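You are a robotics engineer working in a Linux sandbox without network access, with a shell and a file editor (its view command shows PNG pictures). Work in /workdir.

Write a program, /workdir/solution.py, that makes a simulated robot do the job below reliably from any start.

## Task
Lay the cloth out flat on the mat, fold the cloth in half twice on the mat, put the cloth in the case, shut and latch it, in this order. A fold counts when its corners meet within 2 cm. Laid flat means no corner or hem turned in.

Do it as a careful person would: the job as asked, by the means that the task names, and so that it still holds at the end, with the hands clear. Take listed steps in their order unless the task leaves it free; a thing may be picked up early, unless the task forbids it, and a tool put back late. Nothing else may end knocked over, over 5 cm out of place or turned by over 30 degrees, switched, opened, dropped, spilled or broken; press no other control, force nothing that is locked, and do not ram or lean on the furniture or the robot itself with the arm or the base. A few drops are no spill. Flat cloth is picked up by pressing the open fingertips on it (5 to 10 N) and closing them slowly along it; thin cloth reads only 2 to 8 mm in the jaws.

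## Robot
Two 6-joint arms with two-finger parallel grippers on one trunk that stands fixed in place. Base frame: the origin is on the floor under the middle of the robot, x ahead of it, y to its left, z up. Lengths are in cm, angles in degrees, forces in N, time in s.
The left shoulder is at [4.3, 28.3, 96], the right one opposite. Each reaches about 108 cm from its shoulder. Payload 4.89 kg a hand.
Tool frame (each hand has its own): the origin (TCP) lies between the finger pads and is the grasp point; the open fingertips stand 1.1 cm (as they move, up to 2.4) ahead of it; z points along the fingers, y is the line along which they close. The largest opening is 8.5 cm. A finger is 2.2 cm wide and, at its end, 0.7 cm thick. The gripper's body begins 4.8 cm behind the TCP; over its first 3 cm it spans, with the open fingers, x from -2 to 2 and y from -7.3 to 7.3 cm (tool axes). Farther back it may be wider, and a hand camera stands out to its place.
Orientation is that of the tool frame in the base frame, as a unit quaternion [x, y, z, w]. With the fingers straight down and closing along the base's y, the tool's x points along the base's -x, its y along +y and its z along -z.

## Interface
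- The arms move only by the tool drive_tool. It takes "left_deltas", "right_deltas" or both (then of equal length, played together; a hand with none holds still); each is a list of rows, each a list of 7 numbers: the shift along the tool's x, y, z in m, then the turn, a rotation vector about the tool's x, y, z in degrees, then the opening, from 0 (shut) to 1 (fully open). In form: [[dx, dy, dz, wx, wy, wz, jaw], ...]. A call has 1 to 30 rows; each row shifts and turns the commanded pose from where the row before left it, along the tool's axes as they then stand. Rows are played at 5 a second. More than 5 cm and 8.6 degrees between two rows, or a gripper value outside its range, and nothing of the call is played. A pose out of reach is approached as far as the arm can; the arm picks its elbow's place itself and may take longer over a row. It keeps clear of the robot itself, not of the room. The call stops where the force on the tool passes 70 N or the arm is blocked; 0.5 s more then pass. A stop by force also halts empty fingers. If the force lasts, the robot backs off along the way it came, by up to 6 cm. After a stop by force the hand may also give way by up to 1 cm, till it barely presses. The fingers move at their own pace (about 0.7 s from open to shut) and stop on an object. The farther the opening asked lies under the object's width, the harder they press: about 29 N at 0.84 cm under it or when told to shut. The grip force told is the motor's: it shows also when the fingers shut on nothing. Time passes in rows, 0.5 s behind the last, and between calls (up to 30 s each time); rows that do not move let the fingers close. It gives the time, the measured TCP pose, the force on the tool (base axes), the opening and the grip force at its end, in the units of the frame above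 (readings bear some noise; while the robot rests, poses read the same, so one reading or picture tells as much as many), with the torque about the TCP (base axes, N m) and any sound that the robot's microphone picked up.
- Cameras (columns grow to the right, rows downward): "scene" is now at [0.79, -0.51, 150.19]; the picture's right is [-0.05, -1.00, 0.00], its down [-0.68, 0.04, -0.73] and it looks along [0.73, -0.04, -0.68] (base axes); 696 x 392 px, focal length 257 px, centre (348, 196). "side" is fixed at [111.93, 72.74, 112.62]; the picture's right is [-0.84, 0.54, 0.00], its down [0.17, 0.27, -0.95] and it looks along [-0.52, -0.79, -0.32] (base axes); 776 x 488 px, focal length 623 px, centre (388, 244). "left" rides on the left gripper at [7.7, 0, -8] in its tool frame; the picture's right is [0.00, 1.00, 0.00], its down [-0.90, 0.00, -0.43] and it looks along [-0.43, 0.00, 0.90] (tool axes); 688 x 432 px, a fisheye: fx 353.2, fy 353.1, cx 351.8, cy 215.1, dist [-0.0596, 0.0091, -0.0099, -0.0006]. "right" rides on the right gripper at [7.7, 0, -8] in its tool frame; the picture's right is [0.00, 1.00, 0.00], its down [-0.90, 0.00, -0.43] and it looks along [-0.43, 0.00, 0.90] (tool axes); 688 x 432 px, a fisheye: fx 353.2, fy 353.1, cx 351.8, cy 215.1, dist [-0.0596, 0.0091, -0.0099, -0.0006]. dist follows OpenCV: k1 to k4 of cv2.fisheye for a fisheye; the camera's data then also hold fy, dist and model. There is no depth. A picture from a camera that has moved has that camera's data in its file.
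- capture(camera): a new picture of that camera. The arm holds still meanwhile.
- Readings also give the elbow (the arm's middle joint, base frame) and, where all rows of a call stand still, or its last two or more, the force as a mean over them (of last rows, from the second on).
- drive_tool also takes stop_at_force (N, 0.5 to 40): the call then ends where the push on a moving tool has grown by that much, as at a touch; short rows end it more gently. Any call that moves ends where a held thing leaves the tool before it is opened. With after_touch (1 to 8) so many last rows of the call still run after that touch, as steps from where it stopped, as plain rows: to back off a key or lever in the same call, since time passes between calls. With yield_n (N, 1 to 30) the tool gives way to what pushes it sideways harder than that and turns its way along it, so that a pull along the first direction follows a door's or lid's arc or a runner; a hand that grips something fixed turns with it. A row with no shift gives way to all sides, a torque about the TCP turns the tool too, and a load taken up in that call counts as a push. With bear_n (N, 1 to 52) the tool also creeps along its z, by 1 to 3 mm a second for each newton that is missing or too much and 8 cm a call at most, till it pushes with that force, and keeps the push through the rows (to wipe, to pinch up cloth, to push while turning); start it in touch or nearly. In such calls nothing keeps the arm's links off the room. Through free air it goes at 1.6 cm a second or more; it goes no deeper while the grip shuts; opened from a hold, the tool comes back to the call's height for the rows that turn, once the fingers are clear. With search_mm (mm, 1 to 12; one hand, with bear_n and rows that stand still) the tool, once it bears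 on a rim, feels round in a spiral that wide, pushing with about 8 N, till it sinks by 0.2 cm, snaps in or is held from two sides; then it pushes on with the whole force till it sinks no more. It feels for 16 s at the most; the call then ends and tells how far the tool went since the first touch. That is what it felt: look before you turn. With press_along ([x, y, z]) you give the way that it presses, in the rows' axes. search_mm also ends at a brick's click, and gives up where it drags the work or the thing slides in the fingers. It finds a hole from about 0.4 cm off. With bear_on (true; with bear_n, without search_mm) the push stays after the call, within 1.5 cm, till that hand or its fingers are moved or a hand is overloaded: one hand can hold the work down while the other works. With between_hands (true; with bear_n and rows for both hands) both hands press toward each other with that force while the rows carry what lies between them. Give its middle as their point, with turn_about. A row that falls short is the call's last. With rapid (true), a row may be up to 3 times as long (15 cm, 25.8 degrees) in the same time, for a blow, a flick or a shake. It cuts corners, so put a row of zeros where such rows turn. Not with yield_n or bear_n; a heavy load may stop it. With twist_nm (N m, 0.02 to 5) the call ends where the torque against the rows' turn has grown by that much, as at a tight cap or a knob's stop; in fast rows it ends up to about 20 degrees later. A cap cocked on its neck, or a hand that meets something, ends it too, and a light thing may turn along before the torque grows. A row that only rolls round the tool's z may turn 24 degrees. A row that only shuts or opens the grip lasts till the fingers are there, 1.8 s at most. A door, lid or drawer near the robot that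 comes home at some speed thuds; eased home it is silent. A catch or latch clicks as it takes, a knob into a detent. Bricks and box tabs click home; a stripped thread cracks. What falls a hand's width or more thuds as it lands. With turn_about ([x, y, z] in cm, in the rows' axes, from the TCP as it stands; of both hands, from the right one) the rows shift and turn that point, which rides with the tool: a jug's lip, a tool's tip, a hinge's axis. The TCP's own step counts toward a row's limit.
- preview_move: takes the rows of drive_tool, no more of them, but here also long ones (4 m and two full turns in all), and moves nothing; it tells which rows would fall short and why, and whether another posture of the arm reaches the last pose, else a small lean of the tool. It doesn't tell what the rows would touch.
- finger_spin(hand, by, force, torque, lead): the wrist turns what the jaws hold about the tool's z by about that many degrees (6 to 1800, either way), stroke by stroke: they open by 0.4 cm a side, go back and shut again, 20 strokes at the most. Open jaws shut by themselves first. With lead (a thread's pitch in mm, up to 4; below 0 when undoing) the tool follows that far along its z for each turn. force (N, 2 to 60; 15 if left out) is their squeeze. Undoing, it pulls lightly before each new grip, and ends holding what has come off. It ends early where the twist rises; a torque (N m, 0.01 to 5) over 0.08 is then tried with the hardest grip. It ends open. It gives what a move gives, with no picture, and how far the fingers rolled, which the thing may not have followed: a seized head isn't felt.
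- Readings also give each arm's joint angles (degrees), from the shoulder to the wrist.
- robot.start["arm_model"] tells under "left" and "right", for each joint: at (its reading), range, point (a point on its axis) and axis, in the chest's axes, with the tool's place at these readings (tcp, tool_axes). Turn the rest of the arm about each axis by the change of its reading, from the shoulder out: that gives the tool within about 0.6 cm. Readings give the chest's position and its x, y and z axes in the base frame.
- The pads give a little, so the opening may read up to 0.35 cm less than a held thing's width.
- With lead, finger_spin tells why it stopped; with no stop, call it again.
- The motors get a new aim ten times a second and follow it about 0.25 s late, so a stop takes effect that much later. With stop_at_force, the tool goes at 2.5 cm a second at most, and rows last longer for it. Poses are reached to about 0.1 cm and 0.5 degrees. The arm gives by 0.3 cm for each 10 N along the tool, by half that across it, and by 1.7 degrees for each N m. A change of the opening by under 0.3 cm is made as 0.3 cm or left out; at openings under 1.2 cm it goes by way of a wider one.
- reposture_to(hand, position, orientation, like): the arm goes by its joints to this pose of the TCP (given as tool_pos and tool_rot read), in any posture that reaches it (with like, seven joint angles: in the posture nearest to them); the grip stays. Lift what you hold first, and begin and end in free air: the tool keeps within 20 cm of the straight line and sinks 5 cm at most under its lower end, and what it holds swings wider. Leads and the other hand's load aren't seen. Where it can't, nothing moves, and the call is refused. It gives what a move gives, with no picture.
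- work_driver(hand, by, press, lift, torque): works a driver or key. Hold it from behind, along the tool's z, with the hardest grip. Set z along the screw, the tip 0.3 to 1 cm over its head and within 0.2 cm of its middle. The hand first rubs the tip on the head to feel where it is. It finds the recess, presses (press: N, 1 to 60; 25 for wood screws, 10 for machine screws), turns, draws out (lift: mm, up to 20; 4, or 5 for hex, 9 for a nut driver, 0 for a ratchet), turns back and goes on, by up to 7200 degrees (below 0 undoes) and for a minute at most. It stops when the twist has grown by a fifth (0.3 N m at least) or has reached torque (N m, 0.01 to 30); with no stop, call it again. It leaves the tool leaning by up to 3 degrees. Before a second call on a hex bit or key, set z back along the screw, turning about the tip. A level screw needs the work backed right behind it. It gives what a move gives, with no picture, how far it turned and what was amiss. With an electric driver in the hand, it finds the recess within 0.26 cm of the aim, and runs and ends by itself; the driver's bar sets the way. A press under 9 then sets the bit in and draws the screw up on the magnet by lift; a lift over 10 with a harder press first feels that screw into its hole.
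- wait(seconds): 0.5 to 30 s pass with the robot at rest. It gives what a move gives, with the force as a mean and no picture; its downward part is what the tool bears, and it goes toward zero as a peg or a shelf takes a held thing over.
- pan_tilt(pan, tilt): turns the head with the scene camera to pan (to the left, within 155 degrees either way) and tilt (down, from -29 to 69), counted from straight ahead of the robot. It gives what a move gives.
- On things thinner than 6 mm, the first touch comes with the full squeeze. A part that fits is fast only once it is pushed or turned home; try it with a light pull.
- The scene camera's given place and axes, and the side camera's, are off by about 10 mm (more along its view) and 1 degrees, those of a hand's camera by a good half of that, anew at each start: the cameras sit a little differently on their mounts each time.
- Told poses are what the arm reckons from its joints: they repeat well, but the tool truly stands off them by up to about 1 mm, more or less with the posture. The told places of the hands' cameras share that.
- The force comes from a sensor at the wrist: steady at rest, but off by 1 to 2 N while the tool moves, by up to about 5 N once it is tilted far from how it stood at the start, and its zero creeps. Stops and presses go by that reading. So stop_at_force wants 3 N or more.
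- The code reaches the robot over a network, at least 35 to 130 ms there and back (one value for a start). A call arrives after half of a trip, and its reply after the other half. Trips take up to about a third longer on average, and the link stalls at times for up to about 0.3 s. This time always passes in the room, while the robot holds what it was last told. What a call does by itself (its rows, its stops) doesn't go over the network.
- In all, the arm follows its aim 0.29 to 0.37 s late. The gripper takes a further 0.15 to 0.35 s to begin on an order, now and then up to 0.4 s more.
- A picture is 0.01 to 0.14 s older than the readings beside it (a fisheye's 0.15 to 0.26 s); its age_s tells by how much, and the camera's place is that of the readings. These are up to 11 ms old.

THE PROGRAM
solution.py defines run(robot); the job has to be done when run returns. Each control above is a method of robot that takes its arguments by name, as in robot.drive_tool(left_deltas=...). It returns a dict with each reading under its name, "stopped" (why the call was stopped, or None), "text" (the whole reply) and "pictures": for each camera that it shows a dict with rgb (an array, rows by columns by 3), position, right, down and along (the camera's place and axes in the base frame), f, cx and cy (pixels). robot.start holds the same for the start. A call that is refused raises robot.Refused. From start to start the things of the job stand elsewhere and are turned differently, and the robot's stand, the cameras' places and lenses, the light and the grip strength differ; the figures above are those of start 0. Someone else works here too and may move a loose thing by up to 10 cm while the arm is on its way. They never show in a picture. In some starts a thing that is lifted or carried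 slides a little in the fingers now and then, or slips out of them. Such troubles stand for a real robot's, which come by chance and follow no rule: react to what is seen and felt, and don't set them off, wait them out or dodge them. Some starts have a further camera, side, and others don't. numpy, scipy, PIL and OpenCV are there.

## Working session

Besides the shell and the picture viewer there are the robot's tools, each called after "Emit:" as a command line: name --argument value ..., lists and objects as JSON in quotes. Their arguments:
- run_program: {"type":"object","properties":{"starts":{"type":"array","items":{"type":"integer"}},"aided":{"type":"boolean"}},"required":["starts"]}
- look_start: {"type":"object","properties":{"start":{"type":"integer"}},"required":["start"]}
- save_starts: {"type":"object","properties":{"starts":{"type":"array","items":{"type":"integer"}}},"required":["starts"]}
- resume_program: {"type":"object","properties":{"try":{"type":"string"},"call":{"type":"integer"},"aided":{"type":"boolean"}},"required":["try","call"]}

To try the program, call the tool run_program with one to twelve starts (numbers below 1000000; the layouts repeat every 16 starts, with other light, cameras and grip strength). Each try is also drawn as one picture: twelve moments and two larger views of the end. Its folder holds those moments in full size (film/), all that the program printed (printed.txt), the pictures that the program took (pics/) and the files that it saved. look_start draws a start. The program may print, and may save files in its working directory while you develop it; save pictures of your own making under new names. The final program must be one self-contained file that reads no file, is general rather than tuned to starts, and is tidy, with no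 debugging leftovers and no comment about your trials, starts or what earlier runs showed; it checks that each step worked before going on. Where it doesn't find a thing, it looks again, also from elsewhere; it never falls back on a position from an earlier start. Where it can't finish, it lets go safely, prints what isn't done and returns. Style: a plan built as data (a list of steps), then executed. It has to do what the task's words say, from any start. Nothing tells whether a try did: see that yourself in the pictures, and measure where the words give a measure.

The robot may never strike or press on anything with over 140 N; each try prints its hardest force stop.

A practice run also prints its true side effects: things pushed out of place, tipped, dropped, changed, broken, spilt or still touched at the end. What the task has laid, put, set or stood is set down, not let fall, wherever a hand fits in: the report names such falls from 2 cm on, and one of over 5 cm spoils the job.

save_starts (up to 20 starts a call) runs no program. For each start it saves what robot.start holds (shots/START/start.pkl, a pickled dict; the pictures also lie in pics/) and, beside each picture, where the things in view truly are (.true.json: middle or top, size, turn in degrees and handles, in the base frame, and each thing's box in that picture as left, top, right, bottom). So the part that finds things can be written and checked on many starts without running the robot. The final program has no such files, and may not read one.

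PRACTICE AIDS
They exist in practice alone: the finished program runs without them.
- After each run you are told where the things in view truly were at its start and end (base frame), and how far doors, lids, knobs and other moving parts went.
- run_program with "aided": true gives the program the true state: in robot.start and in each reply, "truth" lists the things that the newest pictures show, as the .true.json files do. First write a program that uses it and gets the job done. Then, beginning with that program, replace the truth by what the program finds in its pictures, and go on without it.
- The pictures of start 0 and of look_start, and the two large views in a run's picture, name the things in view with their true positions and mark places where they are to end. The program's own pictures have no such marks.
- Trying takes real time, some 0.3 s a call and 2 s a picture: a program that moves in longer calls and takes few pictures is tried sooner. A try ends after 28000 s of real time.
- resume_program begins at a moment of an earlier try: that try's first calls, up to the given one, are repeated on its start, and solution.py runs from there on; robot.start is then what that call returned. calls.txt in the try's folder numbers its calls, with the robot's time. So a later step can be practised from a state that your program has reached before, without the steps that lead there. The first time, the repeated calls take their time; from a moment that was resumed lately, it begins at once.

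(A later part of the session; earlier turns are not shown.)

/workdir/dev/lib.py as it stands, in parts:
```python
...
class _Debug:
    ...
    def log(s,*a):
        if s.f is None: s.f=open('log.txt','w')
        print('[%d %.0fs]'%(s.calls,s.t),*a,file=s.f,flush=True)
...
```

View /tmp/m.png

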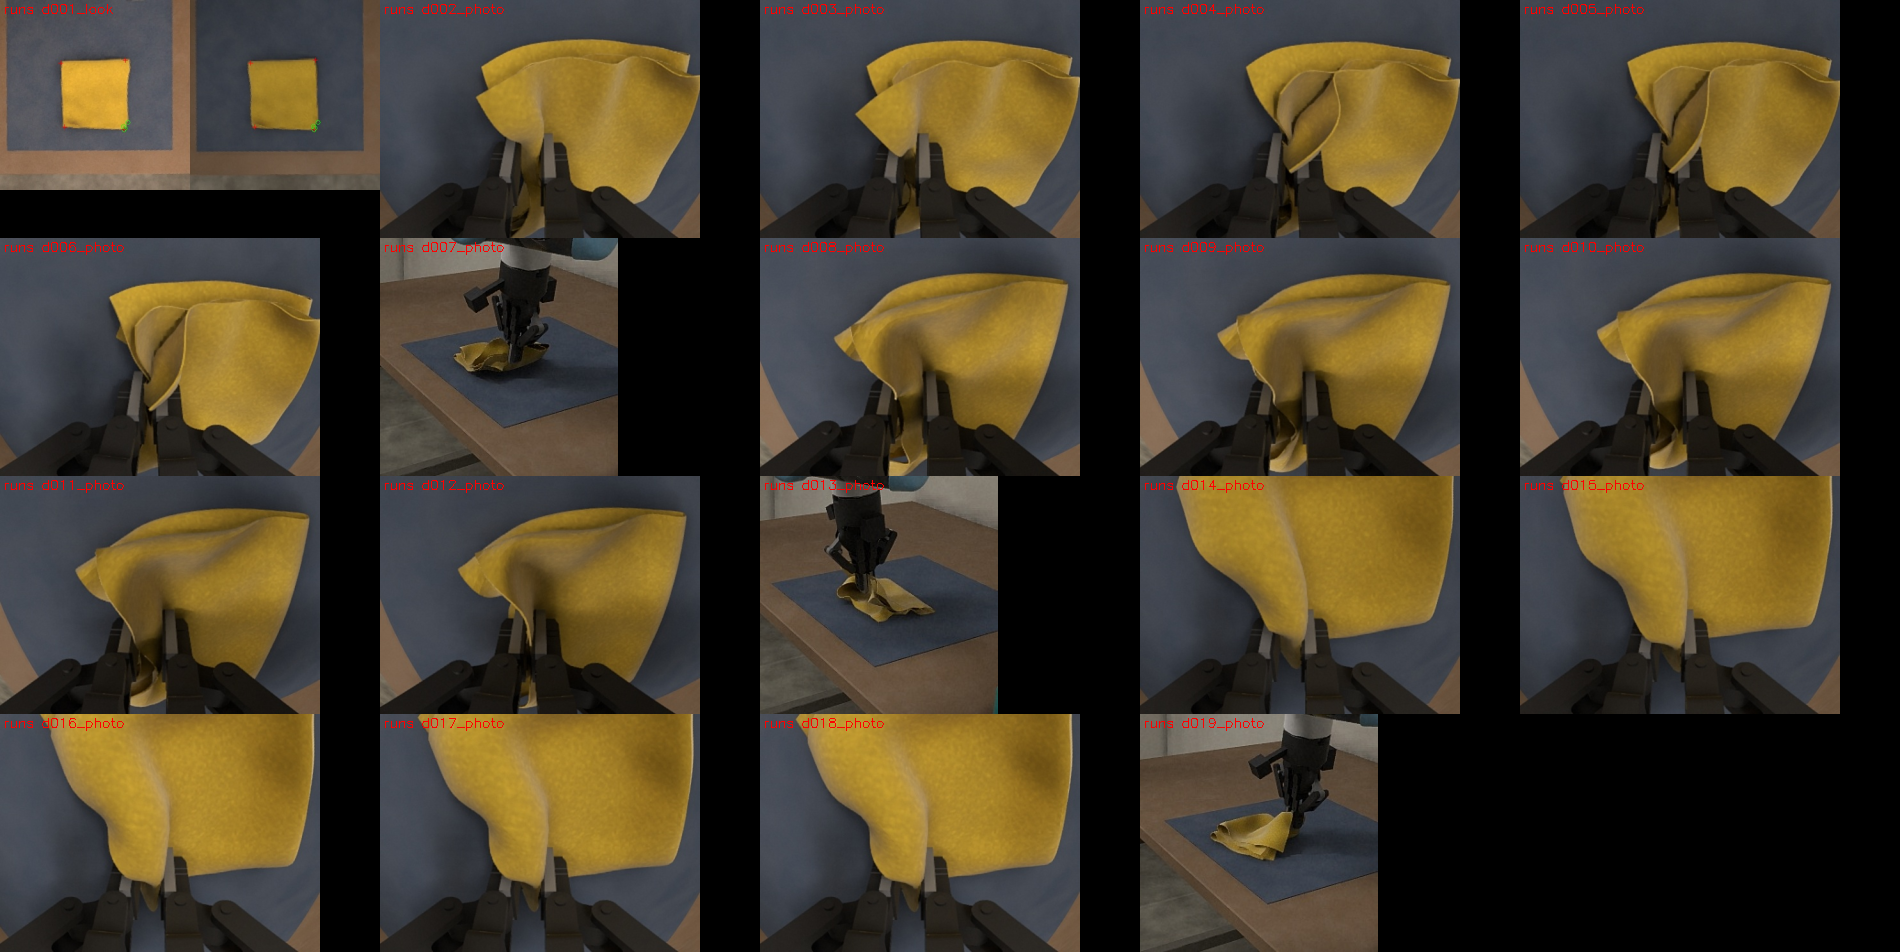

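```bash
cd /workdir; cat > /tmp/an8.py <<'E'
import sys,glob,re,numpy as np,ast
np.set_printoptions(precision=1,suppress=True,linewidth=200)
for d in sorted(glob.glob('runs/%s_start*'%sys.argv[1])):
    on=False; pairs=None
    for l in open(d+'/log.txt'):
        if 'STEP' in l:
            on='fold the cloth' in l or 'put the cloth' in l
            if 'once' in l: print('==',d); pairs=None
        if not on: continue
        if any(k in l for k in('halves after','FACE','places','TROUBLE','GRIP','held','folded?')): print('     ',re.sub(r'array|np.float64','',l.strip())[:170])
        m=re.match(r'\[(\d+) (\d+)s\] TRUE cloth (.*?) ?(\[\[.*\]\]) top (\S+)',l)
        if m:
            K=np.array(ast.literal_eval(m[4]))
            if pairs is None:
                o=np.argsort(-K[:,1]); L=o[:2][np.argsort(K[o[:2],0])]; R=o[2:][np.argsort(K[o[2:],0])]; pairs=(L,R)
            L,R=pairs
            if m[3] in('pinched',): continue
            a,b=K[L[1]]-K[L[0]],K[R[1]]-K[R[0]]; c=K[L[0]]-K[R[0]]
            n=np.linalg.norm; mx=max(n(K[i]-K[j]) for i in range(4) for j in range(i))
            print('  %-12s L%s R%s'%(m[3],a,b),('  lowL-lowR%s max %.1f'%(c,mx)) if n(c)<9 else '','z',K[[L[0],L[1],R[0],R[1]],2])
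E
python3 /tmp/an8.py 090 | cut -c1-175 | head -190
```

```text
== runs/090_start48
      [253 515s] GRIP [('left', 0, 4.3, ([79.6, 11.8]), 0.19, True), ('right', 0, 4.3, ([ 80.1, -11.7]), 0.19, True)]
      [256 515s]   halves after left [79.57 11.9 ] [([12.01, 12.11]), ([12.  , 12.32])]
      [256 515s]   halves after right [ 80.   -11.63] [([12. , 12.5]), ([12.08, 12.21])]
  lifted       L[ 2.  -0.7 -0.2] R[0.1 0.1 0.1]  z [75.9 75.7 75.8 75.9]
  before comb  L[ 1.8 -0.6 -0.2] R[0.7 0.1 0.1]  z [75.2 75.  75.2 75.3]
  fold 1       L[-0.2  0.1 -0.4] R[ 0.1  0.  -0.1]  z [74.7 74.3 74.7 74.6]
  lifted       L[ 1.4 -0.4 -0.4] R[1.6 0.1 0.1]  z [75.9 75.5 75.9 76. ]
  turned       L[ 0.1  1.2 -0.2] R[-0.4  1.5 -0.1]  z [74.9 74.7 75.6 75.5]
  down         L[-0.5  0.2 -0.4] R[-0.2  0.1 -0.2]  z [74.5 74.1 74.8 74.6]
  drawn        L[ 0.9  0.3 -1.4] R[-0.1  0.1 -0.2]  z [72.5 71.1 74.7 74.5]
  released     L[ 1.4  0.2 -1. ] R[-0.2  0.1 -0.2]  z [71.6 70.6 74.7 74.5]
  at brink     L[ 1.4  0.2 -1. ] R[-0.2  0.1 -0.2]  z [71.6 70.6 74.7 74.5]
      [280 562s] places [ 4.95 -4.93] [ 5.25 -5.83] [3.3 3.5] brink [58.04  0.04]
  under        L[ 1.4  0.2 -1. ] R[-0.2  0.1 -0.2]  z [71.6 70.6 74.7 74.5]
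  brushed      L[ 1.   0.6 -4.7] R[-0.2  0.1 -0.2]  z [75.4 70.7 74.7 74.5]
      [285 570s] FACE [0.19, 0.15] [([58.03,  5.26, 76.58]), ([58.06, -5.76, 76.51])]
  face         L[-0.5  2.1 -6.2] R[-0.1  0.1 -0.2]  z [76.7 70.5 74.7 74.5]
  hanging      L[ -0.4  14.3 -11.5] R[-0.1  3.4 -0.9]  z [102.4  90.9  75.   74.1]
  half laid    L[ 2.8 14.6 -9.4] R[-1.  4.  0.]  z [84.  74.6 74.3 74.3]
  over         L[11.6 12.3 -0.6] R[-1.1  3.7  0. ]   lowL-lowR[2.1 0.2 1.5] max 18.6 z [75.8 75.2 74.3 74.3]
  laid         L[13.3 12.   0.9] R[-1.3  3.8  0. ]   lowL-lowR[0.5 0.4 0.1] max 18.6 z [74.4 75.3 74.3 74.3]
      [297 592s] held [2.3 2.5] [1.88 0.91]
  look         L[13.3 12.   0.9] R[-1.3  3.8  0. ]   lowL-lowR[0.5 0.4 0.1] max 18.6 z [74.4 75.3 74.3 74.3]
      [301 598s] folded? 2 [0.4  1.14 1.09 0.56] gaps [0.62 0.17 0.43 1.25] out 0.62
      [301 598s] folded? 2 [0.4  1.14 1.09 0.56] gaps [0.62 0.17 0.43 1.25] out 0.62
  before scoop L[13.3 12.   0.9] R[-1.3  3.8  0. ]   lowL-lowR[0.5 0.4 0.1] max 18.6 z [74.4 75.3 74.3 74.3]
      [315 625s] GRIP [('right', 4, 5.7, ([72. ,  0.4]), 0.37, True)]
  scooped      L[ 9.8 10.7 -1.9] R[-3.3  2.5  1. ]   lowL-lowR[1.6 0.1 2.7] max 16.9 z [77.1 75.2 74.4 75.4]
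  hanging      L[  7.9   3.6 -12.7] R[-4.1  3.1  1. ]   lowL-lowR[1.  1.  2.3] max 17.4 z [88.2 75.5 85.9 86.9]
  over the wall L[12.3 -6.9 -6.8] R[1.6 3.  1.4]   lowL-lowR[-0.2 -2.3  2.5] max 17.1 z [84.7 77.9 82.2 83.6]
  set down     L[12.6 -7.4  0.2] R[1.3 3.1 0.8]   lowL-lowR[-0.1 -2.2  2.4] max 17.0 z [77.3 77.5 74.9 75.7]
  stowed       L[16.2 -8.9  2.7] R[2.1 2.8 0. ]   lowL-lowR[-2.9 -1.1  0.3] max 18.7 z [74.8 77.5 74.5 74.5]
== runs/090_start49
      [287 590s] GRIP [('left', 0, 4.3, ([80.4, 11.5]), 0.2, True), ('right', 0, 4.3, ([ 79.9, -11.6]), 0.2, True)]
      [290 590s]   halves after left [80.35 11.5 ] [([11.61, 12.81]), ([11.83, 12.2 ])]
      [290 590s]   halves after right [ 79.87 -11.61] [([11.91, 12.1 ]), ([11.91, 12.1 ])]
  lifted       L[ 1.5 -0.8  0.4] R[ 1.9 -0.2 -0.1]  z [75.8 76.2 76.1 76. ]
  before comb  L[ 1.9 -0.7  0.4] R[ 2.2 -0.2  0. ]  z [75.3 75.7 75.6 75.6]
  fold 1       L[ 0.6  0.  -0.3] R[-0.1 -0.1 -0.1]  z [75.  74.7 74.4 74.3]
  lifted       L[ 2.9 -0.7  0.4] R[ 1.6 -0.3 -0.1]  z [75.8 76.2 76.  75.9]
  turned       L[0.4 1.8 0.3] R[ 0.1  1.5 -0.1]  z [75.3 75.6 75.6 75.5]
  down         L[ 0.1  0.8 -0.3] R[0.2 0.2 0. ]  z [74.7 74.4 74.3 74.3]
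  drawn        L[ 0.3  1.1 -0.1] R[0.4 0.2 0. ]  z [72.4 72.3 74.3 74.3]
  released     L[ 0.4  1.1 -0.2] R[0.4 0.2 0. ]  z [71.9 71.7 74.3 74.3]
  at brink     L[ 0.4  1.1 -0.2] R[0.4 0.2 0. ]  z [71.9 71.7 74.3 74.3]
      [314 637s] places [ 4.93 -4.91] [ 4.93 -5.42] [3.3 3.8] brink [58.22  0.08]
  under        L[ 0.4  1.1 -0.2] R[0.4 0.2 0. ]  z [71.9 71.7 74.3 74.3]
  brushed      L[ 1.1  1.3 -0.4] R[0.4 0.2 0. ]  z [75.6 75.2 74.3 74.3]
      [319 645s] FACE [0.2, 0.2] [([58.22,  5.03, 76.52]), ([58.13, -5.34, 76.52])]
  face         L[ 1.5  1.7 -0.8] R[0.4 0.2 0. ]  z [77.6 76.8 74.3 74.3]
  hanging      L[-0.4  1.8 -1.5] R[-1.1 -0.1 -0.2]  z [104.3 102.8  77.4  77.2]
  half laid    L[ 0.2  1.7 -1.6] R[-0.4  0.   0. ]  z [86.1 84.5 74.4 74.4]
  over         L[ 1.   1.8 -1.1] R[-0.4  0.   0.1]   lowL-lowR[0.6 0.9 2.9] max 3.8 z [77.2 76.1 74.3 74.4]
  laid         L[ 0.7  1.7 -1.1] R[-0.4  0.   0.1]   lowL-lowR[0.3 0.8 2. ] max 3.0 z [76.3 75.2 74.3 74.4]
      [331 667s] held [2.3 2.8] [1.89 3.44]
  look         L[ 0.7  1.7 -1.1] R[-0.4  0.   0.1]   lowL-lowR[0.3 0.8 2. ] max 3.0 z [76.3 75.2 74.3 74.4]
      [335 672s] folded? 2 [0.37 0.33 0.09 0.37] gaps [0.5  0.15 0.24 0.3 ] out 0.28
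      [335 672s] folded? 2 [0.37 0.33 0.09 0.37] gaps [0.5  0.15 0.24 0.3 ] out 0.28
  before scoop L[ 0.7  1.7 -1.1] R[-0.4  0.   0.1]   lowL-lowR[0.3 0.8 2. ] max 3.0 z [76.3 75.2 74.3 74.4]
      [349 700s] GRIP [('right', 4, 5.7, ([74. , -4.2]), 0.65, True)]
  scooped      L[0.4 1.7 0.2] R[-1.4  0.7  2.3]   lowL-lowR[-1.2  1.1  2.9] max 4.3 z [77.3 77.5 74.4 76.7]
  before scoop L[0.  1.8 0.2] R[-1.6  0.3  0.3]   lowL-lowR[-1.   0.   2.2] max 3.2 z [76.5 76.7 74.3 74.6]
      [360 717s] GRIP [('right', 4, 6.3, ([73.7, -1.6]), 0.99, True)]
  scooped      L[0.2 0.8 1.5] R[-1.8  0.1  0.4]   lowL-lowR[-1.4  0.5  0.6] max 2.7 z [76.2 77.7 75.6 76. ]
  before scoop L[0.2 1.2 1.1] R[-1.9 -0.7  0.8]   lowL-lowR[-1.5 -1.   1.5] max 2.9 z [75.8 76.9 74.3 75.1]
      [371 732s] GRIP [('right', 4, 5.3, ([73.6, -0.6]), 0.61, True)]
  scooped      L[-0.7  0.1  1.8] R[-0.9  0.4  0.5]   lowL-lowR[0.2 0.4 0.4] max 2.3 z [74.9 76.7 74.5 75. ]
  hanging      L[-0.8  0.3  1.8] R[-3.5  0.7 11.3]  z [86.7 88.5 75.9 87.2]
  over the wall L[0.4 1.  1.7] R[-2.2 10.1  8.8]  z [83.5 85.2 74.5 83.3]
  set down     L[0.3 0.8 1.6] R[-8.5 10.   1.4]  z [76.1 77.7 74.5 75.9]
  stowed       L[0.4 0.9 1.5] R[-10.    9.9   0. ]  z [74.5 76.  74.5 74.5]
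== runs/090_start52
      [163 327s] GRIP [('left', 0, 4.3, ([79.8, 12.3]), 0.21, True), ('right', 0, 4.3, ([ 78.5, -10.7]), 0.21, True)]
      [166 327s]   halves after left [79.8 12.3] [([11.69, 11.91]), ([11.58, 11.89])]
      [166 327s]   halves after right [ 78.5  -10.73] [([12.77, 11.97]), ([12.46, 12.02])]
  lifted       L[ 0.3  0.9 -0.2] R[ 1.3  0.2 -0.1]  z [75.9 75.7 76.1 76. ]
  before comb  L[ 0.1  0.9 -0.2] R[ 1.3  0.2 -0.1]  z [75.5 75.3 75.6 75.5]
  fold 1       L[ 0.1  0.7 -0.1] R[-0.2  0.2 -0.6]  z [74.4 74.3 74.9 74.3]
  lifted       L[ 0.2  0.8 -0.2] R[ 0.6  0.2 -0.3]  z [75.9 75.7 76.1 75.8]
  turned       L[-1.   0.2 -0.2] R[-0.3  0.7 -0.3]  z [75.3 75.1 75.6 75.3]
  down         L[-0.8  0.2  0. ] R[-0.1  0.  -0.7]  z [74.1 74.1 75.  74.3]
  drawn        L[-0.7  0.2 -0.4] R[-0.2 -0.2 -0.8]  z [72.9 72.5 75.1 74.3]
  released     L[ 1.   0.2 -1.4] R[-0.1 -0.1 -0.8]  z [72.1 70.7 75.1 74.3]
  at brink     L[ 1.   0.2 -1.4] R[-0.1 -0.1 -0.8]  z [72.1 70.7 75.1 74.3]
      [190 375s] places [ 4.94 -4.7 ] [ 5.65 -5.8 ] [3.6  2.71] brink [58.08 -0.22]
  under        L[ 1.   0.2 -1.4] R[-0.1 -0.1 -0.8]  z [72.1 70.7 75.1 74.3]
  brushed      L[ 1.8  0.4 -3.8] R[-0.1 -0.1 -0.8]  z [74.5 70.7 75.1 74.3]
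      [195 384s] FACE [0.21, 0.16] [([57.94,  5.46, 76.62]), ([58.08, -5.97, 76.58])]
  face         L[-0.6  1.  -5.5] R[-0.1 -0.1 -0.8]  z [77.3 71.8 75.1 74.3]
  hanging      L[-5.8 14.4 -8.8] R[ 5.1  5.6 -1.5]  z [103.2  94.4  75.8  74.3]
  half laid    L[ -1.4   5.5 -10.9] R[-2.6  9.1 -0.1]  z [85.3 74.4 74.4 74.3]
  over         L[ 8.8  3.7 -2.1] R[-3.1  9.9 -0.3]   lowL-lowR[0.5 0.8 2.1] max 13.5 z [76.6 74.5 74.5 74.2]
  laid         L[ 8.1  3.3 -0.6] R[-3.7  9.7 -0.2]   lowL-lowR[0.6 1.3 0.6] max 13.4 z [74.9 74.3 74.3 74.1]
      [207 406s] held [2.6  1.71] [0.13 1.07]
  look         L[ 8.1  3.3 -0.6] R[-3.7  9.7 -0.2]   lowL-lowR[0.6 1.3 0.6] max 13.4 z [74.9 74.3 74.3 74.1]
      [211 412s] folded? 2 [ 2.13  4.   -0.01 -0.33] gaps [1.71 1.01 1.05 0.06] out 1.93
      [211 412s] TROUBLE the second fold is not true
== runs/090_start53
      [202 416s] GRIP [('left', 0, 4.3, ([83.9, 11.6]), 0.2, True), ('right', 0, 4.3, ([ 85. , -11.5]), 0.2, True)]
      [205 416s]   halves after left [83.83 11.62] [([10.47, 11.67]), ([10.38, 11.7 ])]
      [205 416s]   halves after right [ 84.96 -11.47] [([12.44, 11.97]), ([12.39, 12.14])]
  lifted       L[ 1.1 -1.6 -2.5] R[ 0.5 -1.7  0.2]  z [78.3 75.8 75.9 76.1]
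  before comb  L[ 1.4 -1.5 -2.5] R[ 0.9 -1.6  0.2]  z [77.9 75.4 75.4 75.6]
  fold 1       L[-1.4 -1.1  0.2] R[ 0.  -1.4 -0.7]  z [74.3 74.5 75.  74.3]
  lifted       L[ 0.5 -1.5 -2.6] R[ 0.6 -1.6  0. ]  z [78.3 75.7 75.9 75.9]
  turned       L[ 1.3  1.  -2.6] R[1.6 0.6 0. ]  z [78.2 75.6 75.4 75.4]
  down         L[ 1.  -0.3  0.2] R[ 1.3  0.4 -0.7]  z [73.9 74.1 75.  74.3]
  drawn        L[ 1.7 -0.5  0. ] R[ 1.8  0.3 -0.7]  z [71.4 71.4 75.  74.3]
  released     L[ 0.2 -0.4  1. ] R[ 1.8  0.3 -0.7]  z [70.3 71.3 75.  74.3]
  at brink     L[ 0.2 -0.4  1. ] R[ 1.8  0.3 -0.7]  z [70.3 71.3 75.  74.3]
      [229 463s] places [ 4.91 -4.77] [ 6.52 -3.86] [3.7 4.5] brink [63.14 -0.2 ]
  under        L[-0.4 -0.5  0.7] R[ 1.8  0.3 -0.7]  z [70.3 71.  75.  74.3]
  brushed      L[ 0.  -0.5  0.2] R[ 1.8  0.3 -0.7]  z [73.7 73.9 75.  74.3]
      [234 472s] FACE [0.2, 0.28] [([62.99,  6.36, 76.39]), ([63.08, -4.07, 76.4 ])]
  face         L[ 0.8 -0.3 -0.4] R[ 1.8  0.4 -0.7]  z [76.3 75.9 75.  74.3]
  hanging      L[-0.2 -0.3 -1. ] R[-0.3  0.4 -1.9]  z [101.7 100.7  78.6  76.7]
  half laid    L[ 0.2 -0.3 -1. ] R[-2.1  1.2  0. ]  z [83.6 82.6 74.3 74.3]
  over         L[ 0.9 -0.2 -0.6] R[-2.4  1.2  0. ]   lowL-lowR[1.6 1.4 1.2] max 4.9 z [75.5 74.9 74.3 74.3]
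  laid         L[0.9 0.1 0. ] R[-2.5  1.1  0. ]   lowL-lowR[1.2 1.1 0.2] max 4.6 z [74.5 74.5 74.3 74.3]
      [246 494s] held [2.7 3.5] [2.42 3.35]
  look         L[0.9 0.1 0. ] R[-2.5  1.1  0. ]   lowL-lowR[1.2 1.1 0.2] max 4.6 z [74.5 74.5 74.3 74.3]
      [250 499s] folded? 2 [0.58 0.68 1.95 0.05] gaps [0.63 0.24 0.36 1.07] out 0.3
      [250 499s] folded? 2 [0.58 0.68 1.95 0.05] gaps [0.63 0.24 0.36 1.07] out 0.3
  before scoop L[0.9 0.1 0. ] R[-2.5  1.1  0. ]   lowL-lowR[1.2 1.1 0.2] max 4.6 z [74.5 74.5 74.3 74.3]
      [264 527s] GRIP [('right', 4, 6.3, ([79.2, -4. ]), 0.8, True)]
  scooped      L[ 2.1  1.4 -3.6] R[-1.9 -0.9  0.8]   lowL-lowR[0.1 0.2 4. ] max 4.8 z [79.1 75.5 75.1 75.9]
  before scoop L[ 2.8  1.3 -2.1] R[-2.5 -1.2  0.6]   lowL-lowR[-0.2 -1.4  2.4] max 5.2 z [76.6 74.5 74.2 74.8]
      [275 543s] GRIP [('right', 4, 5.7, ([79.1, -2.4]), 1.12, True)]
  scooped      L[ 1.7  2.6 -0.7] R[-1.7 -1.1  0.7]   lowL-lowR[ 0.6 -1.1  0.9] max 4.8 z [75.6 74.9 74.7 75.4]
  before scoop L[ 2.   1.9 -0.2] R[-2.6 -1.7  1.1]   lowL-lowR[ 0.3 -2.9  0.4] max 5.0 z [74.6 74.4 74.2 75.3]
      [286 558s] GRIP [('right', 4, 5.3, ([79. , -1.4]), 0.68, True)]
  scooped      L[1.3 1.8 0.5] R[-2.1 -0.7  1.4]   lowL-lowR[ 0.3  0.1 -0.3] max 4.7 z [74.6 75.1 74.9 76.3]
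  before scoop L[1.8 1.8 0.5] R[-2.5 -0.3  0.2]   lowL-lowR[ 0.3 -1.2 -0.5] max 4.7 z [74.3 74.8 74.8 75. ]
      [297 574s] GRIP [('right', 4, 6.0, ([78.8,  1. ]), 1.24, True)]
  scooped      L[1.3 2.  0.7] R[-1.7 -1.3  0.1]   lowL-lowR[ 0.6 -0.4 -0.3] max 4.6 z [75.  75.7 75.3 75.4]
      [301 578s] TROUBLE the fingers did not get hold of all layers
  look         L[1.7 2.7 0.3] R[-1.7 -1.2  0. ]   lowL-lowR[ 1.1 -2.1  0. ] max 4.9 z [74.3 74.6 74.3 74.3]
      [309 589s] folded? 2 [ 1.44 -0.89  0.14 -3.13] gaps [0.72 0.54 0.88 0.67] out 1.13
      [309 589s] TROUBLE the cloth no longer lies folded
== runs/090_start55
      [197 415s] GRIP [('left', 0, 4.3, ([79.7, -8.4]), 0.19, True), ('right', 0, 4.3, ([ 79.3, -31.6]), 0.19, True)]
      [200 415s]   halves after left [79.75 -8.4 ] [([11.8 , 11.69]), ([11.71, 11.69])]
      [200 415s]   halves after right [ 79.21 -31.67] [([11.99, 11.39]), ([11.71, 11.57])]
  lifted       L[ 1.4 -0.8 -0.2] R[ 1.9  0.  -0.1]  z [75.8 75.6 76.4 76.3]
  before comb  L[ 1.9 -0.7 -0.1] R[ 1.8 -0.1 -0.1]  z [75.1 75.  75.8 75.7]
  fold 1       L[ 0.  -0.1 -0.1] R[ 0.  -0.2 -1.3]  z [74.4 74.3 75.6 74.3]
  lifted       L[ 1.6 -0.5 -0.1] R[ 1.9 -0.2 -0.3]  z [75.8 75.7 76.3 76. ]
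  turned       L[ 0.3  1.6 -0.1] R[ 0.1  1.8 -0.3]  z [75.2 75.1 75.8 75.5]
  down         L[-0.4  0.7  0. ] R[-0.4 -0.1 -1.3]  z [74.1 74.1 75.6 74.3]
  drawn        L[ 0.7  0.7 -0.9] R[ 0.1 -0.1 -1.3]  z [72.2 71.3 75.6 74.3]
  released     L[ 1.1  0.7 -0.5] R[ 0.2 -0.1 -1.3]  z [71.2 70.7 75.6 74.3]
  at brink     L[ 1.1  0.7 -0.5] R[ 0.2 -0.1 -1.3]  z [71.2 70.7 75.6 74.3]
      [224 462s] places [16.88  7.12] [17.18  6.12] [3.6 3.3] brink [ 58.14 -20.01]
  under        L[ 1.1  0.7 -0.5] R[ 0.2 -0.1 -1.3]  z [71.2 70.7 75.6 74.3]
  brushed      L[ 0.2  0.9 -4. ] R[ 0.2 -0.1 -1.3]  z [74.9 70.9 75.6 74.3]
      [229 470s] FACE [0.16, 0.16] [([58.11, -2.72, 76.24]), ([ 58.16, -13.97,  76.57])]
  face         L[-1.   2.  -5.5] R[ 0.2 -0.1 -1.3]  z [77.1 71.6 75.6 74.3]
  hanging      L[  4.   12.4 -12.3] R[ 2.6 13.8 -1.5]  z [102.7  90.4  75.7  74.2]
  half laid    L[  5.1  12.6 -10.2] R[ 5.4 13.3  0.8]  z [84.5 74.3 74.3 75.1]
  over         L[13.5 10.   0.2] R[ 5.1 13.3  0.4]   lowL-lowR[ 1.8 -1.2  2. ] max 17.8 z [76.3 76.5 74.3 74.7]
  laid         L[14.   9.7  2. ] R[ 5.4 13.3  0.4]   lowL-lowR[ 1.5 -1.1  0.2] max 17.9 z [74.5 76.5 74.3 74.7]
      [241 492s] held [2.6 2.3] [2.91 1.7 ]
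  look         L[14.   9.7  2. ] R[ 5.4 13.3  0.4]   lowL-lowR[ 1.5 -1.1  0.2] max 17.9 z [74.5 76.5 74.3 74.7]
      [245 498s] folded? 2 [0.59 4.73 0.81 1.38] gaps [0.58 2.62 0.58 1.67] out 1.31
      [245 498s] TROUBLE the second fold is not true
== runs/090_start58
      [282 584s] GRIP [('left', 0, 4.3, ([83.6,  6.8]), 0.15, True), ('right', 0, 4.3, ([ 84.8, -16.5]), 0.23, True)]
      [285 584s]   halves after left [83.66  6.77] [([11.86, 12.46]), ([11.79, 12.69])]
      [285 584s]   halves after right [ 84.75 -16.46] [([12.22, 12.64]), ([12.23, 12.66])]
  lifted       L[ 0.6 -0.9 -2. ] R[ 1.7 -0.8  0.7]  z [76.9 74.9 76.1 76.8]
  before comb  L[ 1.1 -1.  -1.9] R[ 1.8 -0.8  0.6]  z [76.3 74.4 75.5 76.1]
  fold 1       L[-1.5 -1.   0. ] R[ 0.3 -0.7  0. ]  z [74.3 74.3 74.3 74.3]
  lifted       L[-0.7 -1.5 -2.5] R[ 1.2 -1.1  0.4]  z [77.  74.5 76.  76.4]
  turned       L[ 2.   0.7 -2.8] R[1.3 2.1 0.7]  z [76.9 74.1 75.6 76.3]
  down         L[ 1.5 -0.9  0.1] R[1.2 0.5 0. ]  z [74.  74.1 74.3 74.3]
  drawn        L[ 1.8 -0.2  1.1] R[1.5 0.5 0. ]  z [72.4 73.5 74.3 74.3]
  released     L[-0.1 -2.6  2.6] R[2.5 0.6 0. ]  z [69.9 72.5 74.3 74.3]
  at brink     L[ 0.  -2.6  2.6] R[2.5 0.6 0. ]  z [69.9 72.5 74.3 74.3]
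      [309 633s] places [9.97 0.05] [11.87  1.45] [3.6 4.8] brink [63.13 -5.04]
  under        L[-0.8 -2.6  2.4] R[2.5 0.6 0. ]  z [69.9 72.3 74.3 74.3]
  brushed      L[-1.7 -2.4  0.9] R[2.5 0.6 0. ]  z [73.7 74.6 74.3 74.3]
      [314 642s] FACE [0.15, 0.23] [([63.06,  6.85, 76.47]), ([63.11, -3.64, 76.65])]
  face         L[-1.2 -2.1  0.6] R[2.5 0.6 0. ]  z [76.4 77.  74.3 74.3]
  hanging      L[ 0.3 -2.1  0.7] R[-1.7  1.1 -2.2]  z [101.9 102.6  77.3  75.1]
  half laid    L[-0.1 -2.   0.8] R[-2.8  1.5  0.2]  z [83.4 84.2 74.4 74.6]
  over         L[-0.8 -2.   0.6] R[-2.7  1.5  0.2]   lowL-lowR[1.4 2.6 0.9] max 4.3 z [75.3 75.9 74.4 74.6]
  laid         L[-0.4 -2.   0.4] R[-2.8  1.5  0. ]   lowL-lowR[0.5 2.4 0.1] max 3.4 z [74.5 74.9 74.4 74.4]
      [326 664s] held [2.6 3.8] [2.71 1.39]
  look         L[-0.4 -2.   0.4] R[-2.8  1.5  0. ]   lowL-lowR[0.5 2.4 0.1] max 3.4 z [74.5 74.9 74.4 74.4]
```

```bash
cd /workdir; cat /tmp/an7.py; for s in 48 49 50 52 53 55 56 58 59 60 61 63; do echo "== $s"; grep "places\|FACE\|STRETCHED\|CHOOSE" runs/090_start$s/log.txt | sed 's/brink.*//; s/\[array.*//' | cut -c1-110; done | head -210
```

```text
import re,sys,glob
files=[]
for d in sorted(glob.glob('runs/'+sys.argv[1]+'_*')):
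    last=[];pl=[];step='';look=None
    for l in open(d+'/log.txt'):
        if 'STEP' in l: step=l
        m=re.search(r'saved (d\d+_(\w+))',l)
        if m:
            if m[2]=='look': look=m[1]; last=[]; pl=[]
            if m[2] in('brink','photo'): last.append(m[1])
        if '] places' in l: pl.append(re.findall(r'\[[^\]]*\]',l)[3])
        m=re.search(r'FACE \[([-\d.]+), ([-\d.]+)\]',l)
        if m and 'flat' in step:
            bad=min(float(m[1]),float(m[2]))<0.1 or max(float(m[1]),float(m[2]))>0.5
            print(d[-2:],l[:11],m[1],m[2],pl,'BAD' if bad else '')
            if bad: files+=[d+'/'+f+'.jpg' for f in [look]+last[-3:]]
open('/tmp/f','w').write(' '.join(files))
== 48
[77 131s] CHOOSE [] 0.29 False 0
[102 205s] STRETCHED 33.3 0.19 0.19
[121 244s] STRETCHED 22.6 0.19 0.19
[131 262s] CHOOSE ['opened'] 0.76 True 0
[140 282s] places [ 11.46 -11.44] [ 12.46 -11.34] [0.9 2.8] 
[149 297s] places [ 12.46 -11.34] [ 12.36 -11.54] [3.9 3.4] 
[154 305s] FACE [0.15, 0.0] 
[166 327s] CHOOSE [] 0.72 False 0
[192 392s] STRETCHED 32.9 0.15 0.19
[211 430s] STRETCHED 19.7 0.19 0.19
[221 447s] CHOOSE ['opened'] 0.86 True 0
[230 465s] places [ 11.4  -11.38] [ 11.7  -11.38] [2.4 2.5] 
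[235 474s] FACE [0.15, 0.15] 
[237 480s] STRETCHED 23.5 0.15 0.15
[280 562s] places [ 4.95 -4.93] [ 5.25 -5.83] [3.3 3.5] 
[285 570s] FACE [0.19, 0.15] 
== 49
[77 135s] CHOOSE [] 0.24 False 0
[131 274s] STRETCHED 24.2 0.17 0.2
[147 299s] CHOOSE ['opened'] 0.47 False 0
[173 366s] STRETCHED 31.7 0.17 0.24
[202 424s] STRETCHED 20.6 0.17 0.2
[212 441s] CHOOSE ['opened', 'opened'] 0.9 True 1
[222 462s] CHOOSE ['opened', 'opened', 'ironed'] 0.9 True 0
[231 479s] places [ 11.47 -11.45] [ 11.47 -11.35] [2.  2.2] 
[240 494s] places [ 11.47 -11.35] [ 11.86 -11.66] [3.41 3.6 ] 
[245 502s] FACE [0.17, 0.17] 
[247 508s] STRETCHED 24.2 0.17 0.17
[255 522s] CHOOSE ['opened', 'opened', 'ironed', 'toward'] 1.0 True 0
[264 540s] places [ 11.18 -11.16] [ 11.48 -11.17] [2.4 3.1] 
[269 548s] FACE [0.17, 0.17] 
[271 554s] STRETCHED 23.4 0.17 0.17
[314 637s] places [ 4.93 -4.91] [ 4.93 -5.42] [3.3 3.8] 
[319 645s] FACE [0.2, 0.2] 
== 50
[76 143s] CHOOSE [] 0.24 False 0
[102 217s] STRETCHED 27.4 0.28 0.24
[151 326s] STRETCHED 23.4 0.2 0.24
[161 343s] CHOOSE ['opened'] 0.89 True 0
[170 361s] places [21.27 -1.34] [21.66 -1.34] [4.21 2.51] 
[175 370s] FACE [0.08, 0.15] 
[187 390s] CHOOSE [] 0.12 False 0
== 52
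[77 136s] CHOOSE [] 0.24 False 0
[102 201s] STRETCHED 31.6 0.23 0.28
[121 241s] STRETCHED 18.6 0.21 0.28
[131 258s] CHOOSE ['opened'] 0.76 True 0
[140 277s] places [ 8.29 -8.05] [ 7.84 -7.79] [3.7 2.1] 
[145 286s] FACE [0.16, 0.12] 
[147 292s] STRETCHED 22.7 0.16 0.07
[190 375s] places [ 4.94 -4.7 ] [ 5.65 -5.8 ] [3.6  2.71] 
[195 384s] FACE [0.21, 0.16] 
[213 420s] CHOOSE [] 0.31 False 0
[238 485s] STRETCHED 23.6 0.21 0.21
[258 526s] STRETCHED 13.8 0.21 0.21
[269 546s] CHOOSE ['opened'] 0.35 False 0
[295 615s] STRETCHED 30.5 0.0 0.23
[309 641s] CHOOSE [] 0.43 False 0
[335 710s] STRETCHED 30.1 0.21 0.23
[354 748s] STRETCHED 20.7 0.07 0.23
[364 765s] CHOOSE ['opened'] 0.81 True 0
[373 784s] places [ 11.15 -10.91] [10.95 -8.32] [2.41 1.48] 
[382 799s] places [10.95 -8.32] [11.36 -8.62] [3.7  2.31] 
[387 808s] FACE [0.05, 0.23] 
[399 830s] CHOOSE [] 0.86 False 0
[425 896s] STRETCHED 28.4 0.23 0.28
== 53
[77 138s] CHOOSE [] 0.28 False 0
[112 222s] STRETCHED 25.5 0.2 0.24
[151 314s] STRETCHED 24.3 0.2 0.24
[161 331s] CHOOSE ['opened'] 0.72 True 0
[170 350s] places [ 11.46 -11.33] [ 11.58 -11.42] [2.71 1.7 ] 
[179 365s] places [ 11.58 -11.42] [ 11.69 -11.72] [3.1 3.5] 
[184 374s] FACE [0.16, 0.16] 
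[186 379s] STRETCHED 24.3 0.16 0.16
[229 463s] places [ 4.91 -4.77] [ 6.52 -3.86] [3.7 4.5] 
[234 472s] FACE [0.2, 0.28] 
[318 604s] CHOOSE [] 0.23 False 0
[373 730s] STRETCHED 27.4 0.24 0.2
[392 768s] STRETCHED 23.0 0.24 0.2
[402 786s] CHOOSE ['opened'] 0.82 True 0
[411 804s] places [ 11.59 -11.45] [ 11.49 -11.55] [2.7 1.8] 
[420 819s] places [ 11.49 -11.55] [ 11.8  -11.84] [3.8  3.51] 
[425 828s] FACE [0.04, 0.0] 
[437 850s] CHOOSE [] 0.79 False 0
== 55
[75 139s] CHOOSE [] 0.27 False 0
[139 298s] STRETCHED 24.3 0.19 0.16
[155 324s] CHOOSE ['opened'] 0.77 True 0
[164 342s] places [23.14  0.86] [23.14  0.26] [3.4 2.2] 
[169 351s] FACE [0.19, 0.19] 
[171 357s] STRETCHED 23.0 0.19 0.19
[179 371s] CHOOSE ['opened', 'toward'] 1.01 True 1
[224 462s] places [16.88  7.12] [17.18  6.12] [3.6 3.3] 
[229 470s] FACE [0.16, 0.16] 
[247 506s] CHOOSE [] 0.3 False 0
[292 619s] STRETCHED 26.7 0.16 0.16
[308 645s] CHOOSE ['opened'] 0.56 True 0
[317 664s] places [23.47  0.53] [23.77 -0.07] [5.  3.1] 
[322 673s] FACE [0.0, 0.16] 
[334 695s] CHOOSE [] 0.55 False 0
[360 761s] STRETCHED 30.7 0.0 0.19
[374 787s] CHOOSE [] 0.41 False 0
[383 802s] CHOOSE [] 0.41 False 0
[392 816s] CHOOSE [] 0.41 False 0
== 56
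[77 133s] CHOOSE [] 0.26 False 0
[102 206s] STRETCHED 30.3 0.2 0.2
[121 251s] STRETCHED 17.6 0.24 0.2
[131 269s] CHOOSE ['opened'] 0.74 True 0
[140 287s] places [13.18 -3.12] [14.4  -3.55] [2.5  3.39] 
[145 296s] FACE [0.2, 0.0] 
[157 318s] CHOOSE [] 0.69 False 0
[193 406s] STRETCHED 30.6 0.2 0.24
[212 451s] STRETCHED 18.9 0.2 0.24
[222 469s] CHOOSE ['opened'] 0.57 False 0
[248 535s] STRETCHED 28.5 0.16 0.16
[277 604s] STRETCHED 21.3 0.2 0.16
[287 621s] CHOOSE ['opened', 'opened'] 0.73 True 0
[296 640s] places [13.18 -3.12] [16.79 -3.24] [2.41 2.4 ] 
[301 648s] FACE [0.08, 0.16] 
[315 677s] CHOOSE [] 0.23 False 0
[341 740s] STRETCHED 21.3 0.2 0.2
[357 767s] CHOOSE ['opened'] 0.35 False 0
[412 886s] STRETCHED 31.9 0.24 0.2
== 58
[77 140s] CHOOSE [] 0.24 False 0
[131 276s] STRETCHED 23.5 0.15 0.19
[150 318s] STRETCHED 19.1 0.19 0.19
[160 335s] CHOOSE ['opened'] 0.89 True 0
[169 354s] places [16.81 -6.8 ] [16.51 -6.4 ] [0.9 2.8] 
[178 369s] places [16.51 -6.4 ] [16.61 -6.8 ] [3.7 3. ] 
[183 378s] FACE [0.15, 0.15] 
[185 384s] STRETCHED 24.0 0.15 0.15
[193 399s] CHOOSE ['opened', 'toward'] 1.0 True 0
[202 417s] places [16.88 -6.87] [16.68 -6.57] [3.  3.3] 
[207 426s] FACE [0.15, 1.06] 
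[209 432s] STRETCHED 23.6 0.15 1.06
[217 451s] CHOOSE ['opened', 'toward', 'toward'] 0.94 True 0
[226 469s] places [16.65 -6.63] [15.65 -5.83] [2.  3.6] 
[235 484s] places [15.65 -5.83] [15.25 -6.23] [4.4 4.2] 
[240 493s] FACE [0.11, 1.1] 
[242 500s] STRETCHED 24.7 0.11 0.99
[250 514s] CHOOSE ['opened', 'toward', 'toward', 'away'] 1.04 True 0
[259 532s] places [16.84 -6.83] [16.74 -6.63] [3.2 2.7] 
[264 541s] FACE [0.15, 0.15] 
[266 547s] STRETCHED 23.5 0.15 0.15
[309 633s] places [9.97 0.05] [11.87  1.45] [3.6 4.8] 
[314 642s] FACE [0.15, 0.23] 
[332 679s] CHOOSE [] 0.28 False 0
[386 814s] STRETCHED 26.2 0.23 0.19
[405 857s] STRETCHED 19.4 0.19 0.19
[415 876s] CHOOSE ['opened'] 0.8 True 0
[424 895s] places [16.34 -6.33] [16.84 -5.03] [0.4 1.8] 
== 59
[77 139s] CHOOSE [] 0.25 False 0
[102 209s] STRETCHED 31.5 0.23 0.23
[131 282s] STRETCHED 20.5 0.2 0.23
[141 300s] CHOOSE ['opened'] 0.69 True 0
[150 319s] places [18.14  1.84] [17.95  1.74] [3.  2.8] 
[155 328s] FACE [0.16, 0.16] 
[157 334s] STRETCHED 17.2 0.16 0.16
[165 348s] CHOOSE ['opened', 'away'] 1.01 True 2
[181 384s] CHOOSE ['opened', 'away', 'ironed'] 1.02 True 0
[190 402s] places [20.72 -0.74] [21.92 -0.84] [3.3 3.1] 
[195 412s] FACE [0.0, 0.16] 
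[207 435s] CHOOSE [] 0.89 False 0
[233 506s] STRETCHED 31.7 0.23 0.23
[249 533s] CHOOSE ['opened'] 0.41 False 0
[275 607s] STRETCHED 28.5 0.2 0.16
[294 654s] STRETCHED 18.4 0.2 0.16
[304 672s] CHOOSE ['opened', 'opened'] 0.8 True 0
[313 692s] places [20.99 -1.  ] [21.09 -1.1 ] [3.2 2.3] 
[318 701s] FACE [0.16, 0.16] 
[320 707s] STRETCHED 23.1 0.16 0.16
[328 723s] CHOOSE ['opened', 'opened', 'toward'] 1.01 True 1
[338 745s] CHOOSE ['opened', 'opened', 'toward', 'ironed'] 1.01 True 0
[347 763s] places [20.78 -0.79] [20.58 -1.69] [2.8 2.7] 
[352 772s] FACE [0.16, 0.16] 
[354 779s] STRETCHED 23.2 0.16 0.16
[362 794s] CHOOSE ['opened', 'opened', 'toward', 'ironed', 'toward'] 1.03 True 1
[372 816s] CHOOSE ['opened', 'opened', 'toward', 'ironed', 'toward', 'ironed'] 1.02 True 0
[381 834s] places [20.99 -1.01] [20.69 -1.61] [2.9 3.6] 
[386 844s] FACE [0.16, 0.2] 
[388 850s] STRETCHED 23.8 0.16 0.2
[396 864s] CHOOSE ['opened', 'opened', 'toward', 'ironed', 'toward', 'ironed', 'away'] 1.03 True 2
== 60
[77 139s] CHOOSE [] 0.35 False 0
[102 199s] STRETCHED 28.8 0.24 0.19
[121 243s] STRETCHED 16.2 0.19 0.19
[131 261s] CHOOSE ['opened'] 0.52 False 0
[167 353s] STRETCHED 24.1 0.27 0.19
[186 398s] STRETCHED 18.9 0.16 0.19
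[196 416s] CHOOSE ['opened', 'opened'] 0.64 False 0
[222 487s] STRETCHED 28.1 0.24 0.19
[241 531s] STRETCHED 20.4 0.19 0.19
[251 549s] CHOOSE ['opened', 'opened', 'opened'] 0.86 True 0
[260 567s] places [  7.09 -15.09] [  6.48 -15.1 ] [1.9  0.51] 
[269 583s] places [  6.48 -15.1 ] [  7.   -15.49] [3.69 4.11] 
[274 592s] FACE [0.0, 0.24] 
[286 615s] CHOOSE [] 0.78 False 0
[322 697s] STRETCHED 24.3 0.16 0.16
[351 760s] STRETCHED 24.9 0.19 0.16
[361 778s] CHOOSE ['opened'] 0.46 False 0
[387 839s] STRETCHED 33.0 0.24 0.16
== 61
[78 142s] CHOOSE [] 0.31 False 0
[103 207s] STRETCHED 31.4 0.19 0.19
[122 252s] STRETCHED 17.3 0.19 0.19
```

```bash
cd /workdir; cat /tmp/an6.py; python3 /tmp/an6.py 090 0.93 1.01 | cut -c1-220
```

```text
import re,sys,glob,numpy as np,cv2
ims=[]
for d in sorted(glob.glob('runs/'+sys.argv[1]+'_*')):
    last=None
    for l in open(d+'/log.txt'):
        m=re.search(r'TRUE cloth look .* top ([\d.]+) .*=(\[.*\]) open ([\d.]+)',l)
        if m: top,dd,op=m[1],m[2],float(m[3]); last=None; 
        m=re.search(r'saved (d\d+_look)',l)
        if m: last=m[1]
        if 'flat?' in l and last and float(sys.argv[2])<=op<=float(sys.argv[3]):
            print(len(ims),d[-2:],op,top,dd,l.split('flat?')[1].strip().replace('  ',' '))
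            im=cv2.imread(d+'/'+last+'.jpg'); im=cv2.resize(im[:,:im.shape[1]//2],(270,270),interpolation=cv2.INTER_AREA)
            cv2.putText(im,'%d: %s %.2f'%(len(ims),d[-2:],op),(2,12),0,.45,(255,255,0),1); ims.append(im); last=None
while len(ims)%7: ims.append(ims[0]*0)
cv2.imwrite('/tmp/m.png',np.vstack([np.hstack(ims[i:i+7]) for i in range(0,len(ims),7)]))
0 48 1.0 74.7 [27.8 26.9 27.6 27.3 38.8 38.7] [27.27 27.34 27.35 27.44] [38.92 38.44] gaps [0.41 0.05 0.33 0.15] hem 0.32 over -2.4
1 49 0.98 75.8 [27.6 25.6 27.4 27.1 38.7 37.5] [26.1 27.56 27.57 26.36] [38.09 37.96] gaps [0.28 0.67 0.74 0.37] hem 1.45 over -2.1
2 49 1.0 75.6 [27.6 26.9 27.4 27.  39.1 37.9] [27.35 27.23 27.6 26.99] [38.96 38.23] gaps [0.03 0.65 0.59 0.31] hem 0.44 over -2.3
3 52 0.97 75.5 [26.8 27.1 27.6 26.7 38.7 37.9] [26.79 27.44 26.81 26.55] [37.43 38.63] gaps [0.27 0.43 0.15 0.66] hem 0.82 over -1.4
4 53 0.96 75.3 [26.9 25.8 27.4 27.5 38.6 37.5] [27.12 27.48 26.56 26.74] [38.8 37.49] gaps [0.08 0.23 0.63 0.45] hem 0.63 over -1.9
5 55 0.97 75.4 [26.1 25.6 27.7 27.1 38.2 37.1] [26.93 27.08 27.05 27.06] [37.73 38.72] gaps [0.14 0.28 0.45 1.16] hem 0.82 over -2.3
6 55 0.99 75.5 [27.  26.7 27.7 26.9 38.  38.6] [26.94 26.91 27.25 27.4 ] [37.61 39.09] gaps [0.13 0.35 0.39 0.59] hem 0.49 over -2.1
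7 58 0.97 76.0 [24.3 27.1 27.8 27.3 36.9 38.3] [28.03 27.54 24.82 27.55] [38.95 37.31] gaps [0.73 0.63 0.55 0.41] hem 0.58 over -2.5
8 58 0.99 75.7 [26.8 27.5 27.9 26.5 38.2 38.6] [27.37 27.34 27.27 27.51] [39.02 38.4 ] gaps [0.26 0.13 0.34 0.31] hem 0.77 over 1.2
9 58 0.99 75.5 [27.3 26.4 26.7 27.5 37.5 38.8] [27.24 27.66 27.91 26.97] [38.94 38.68] gaps [0.77 0.1 0.34 0.26] hem 0.54 over -1.8
10 59 0.98 76.1 [27.5 26.1 24.8 24.1 37.8 34.4] [27.26 26.86 27.55 27.05] [37.82 39.05] gaps [2.51 1.01 0.32 0.64] hem 1.81 over 9.0
11 59 0.99 76.4 [27.2 26.7 25.3 25.5 37.4 36.6] [27.48 27.01 26.88 27.63] [39.12 37.94] gaps [2.36 0.23 0.51 0.29] hem 1.81 over 11.0
12 59 0.99 75.5 [27.1 26.4 24.9 24.2 38.4 34. ] [26.95 27.18 27.32 27.21] [38.02 38.81] gaps [0.08 0.43 0.54 2.35] hem 1.65 over -1.8
13 59 0.99 75.3 [26.8 26.  24.3 24.1 38.1 33.3] [26.96 26.84 27.47 27.54] [38.25 38.68] gaps [0.1 0.32 0.57 2.51] hem 1.7 over -1.5
14 59 1.0 75.4 [27.1 26.6 24.4 24.8 38.9 33.6] [27.61 27.41 27.21 27.26] [38.84 38.57] gaps [0.09 0.41 0.46 2.19] hem 1.65 over -2.2
15 59 0.99 75.3 [27.  26.7 24.1 24.5 38.5 33.6] [27.25 27.39 27.07 27.49] [38.55 38.66] gaps [0.13 0.43 0.42 2.07] hem 1.42 over -0.6
16 59 0.99 75.4 [26.4 27.  24.3 24.7 38.9 33.3] [27.47 27.6 27.46 27.2 ] [38.31 39.27] gaps [1.24 0.42 2.28 0.37] hem 1.64 over 6.0
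```

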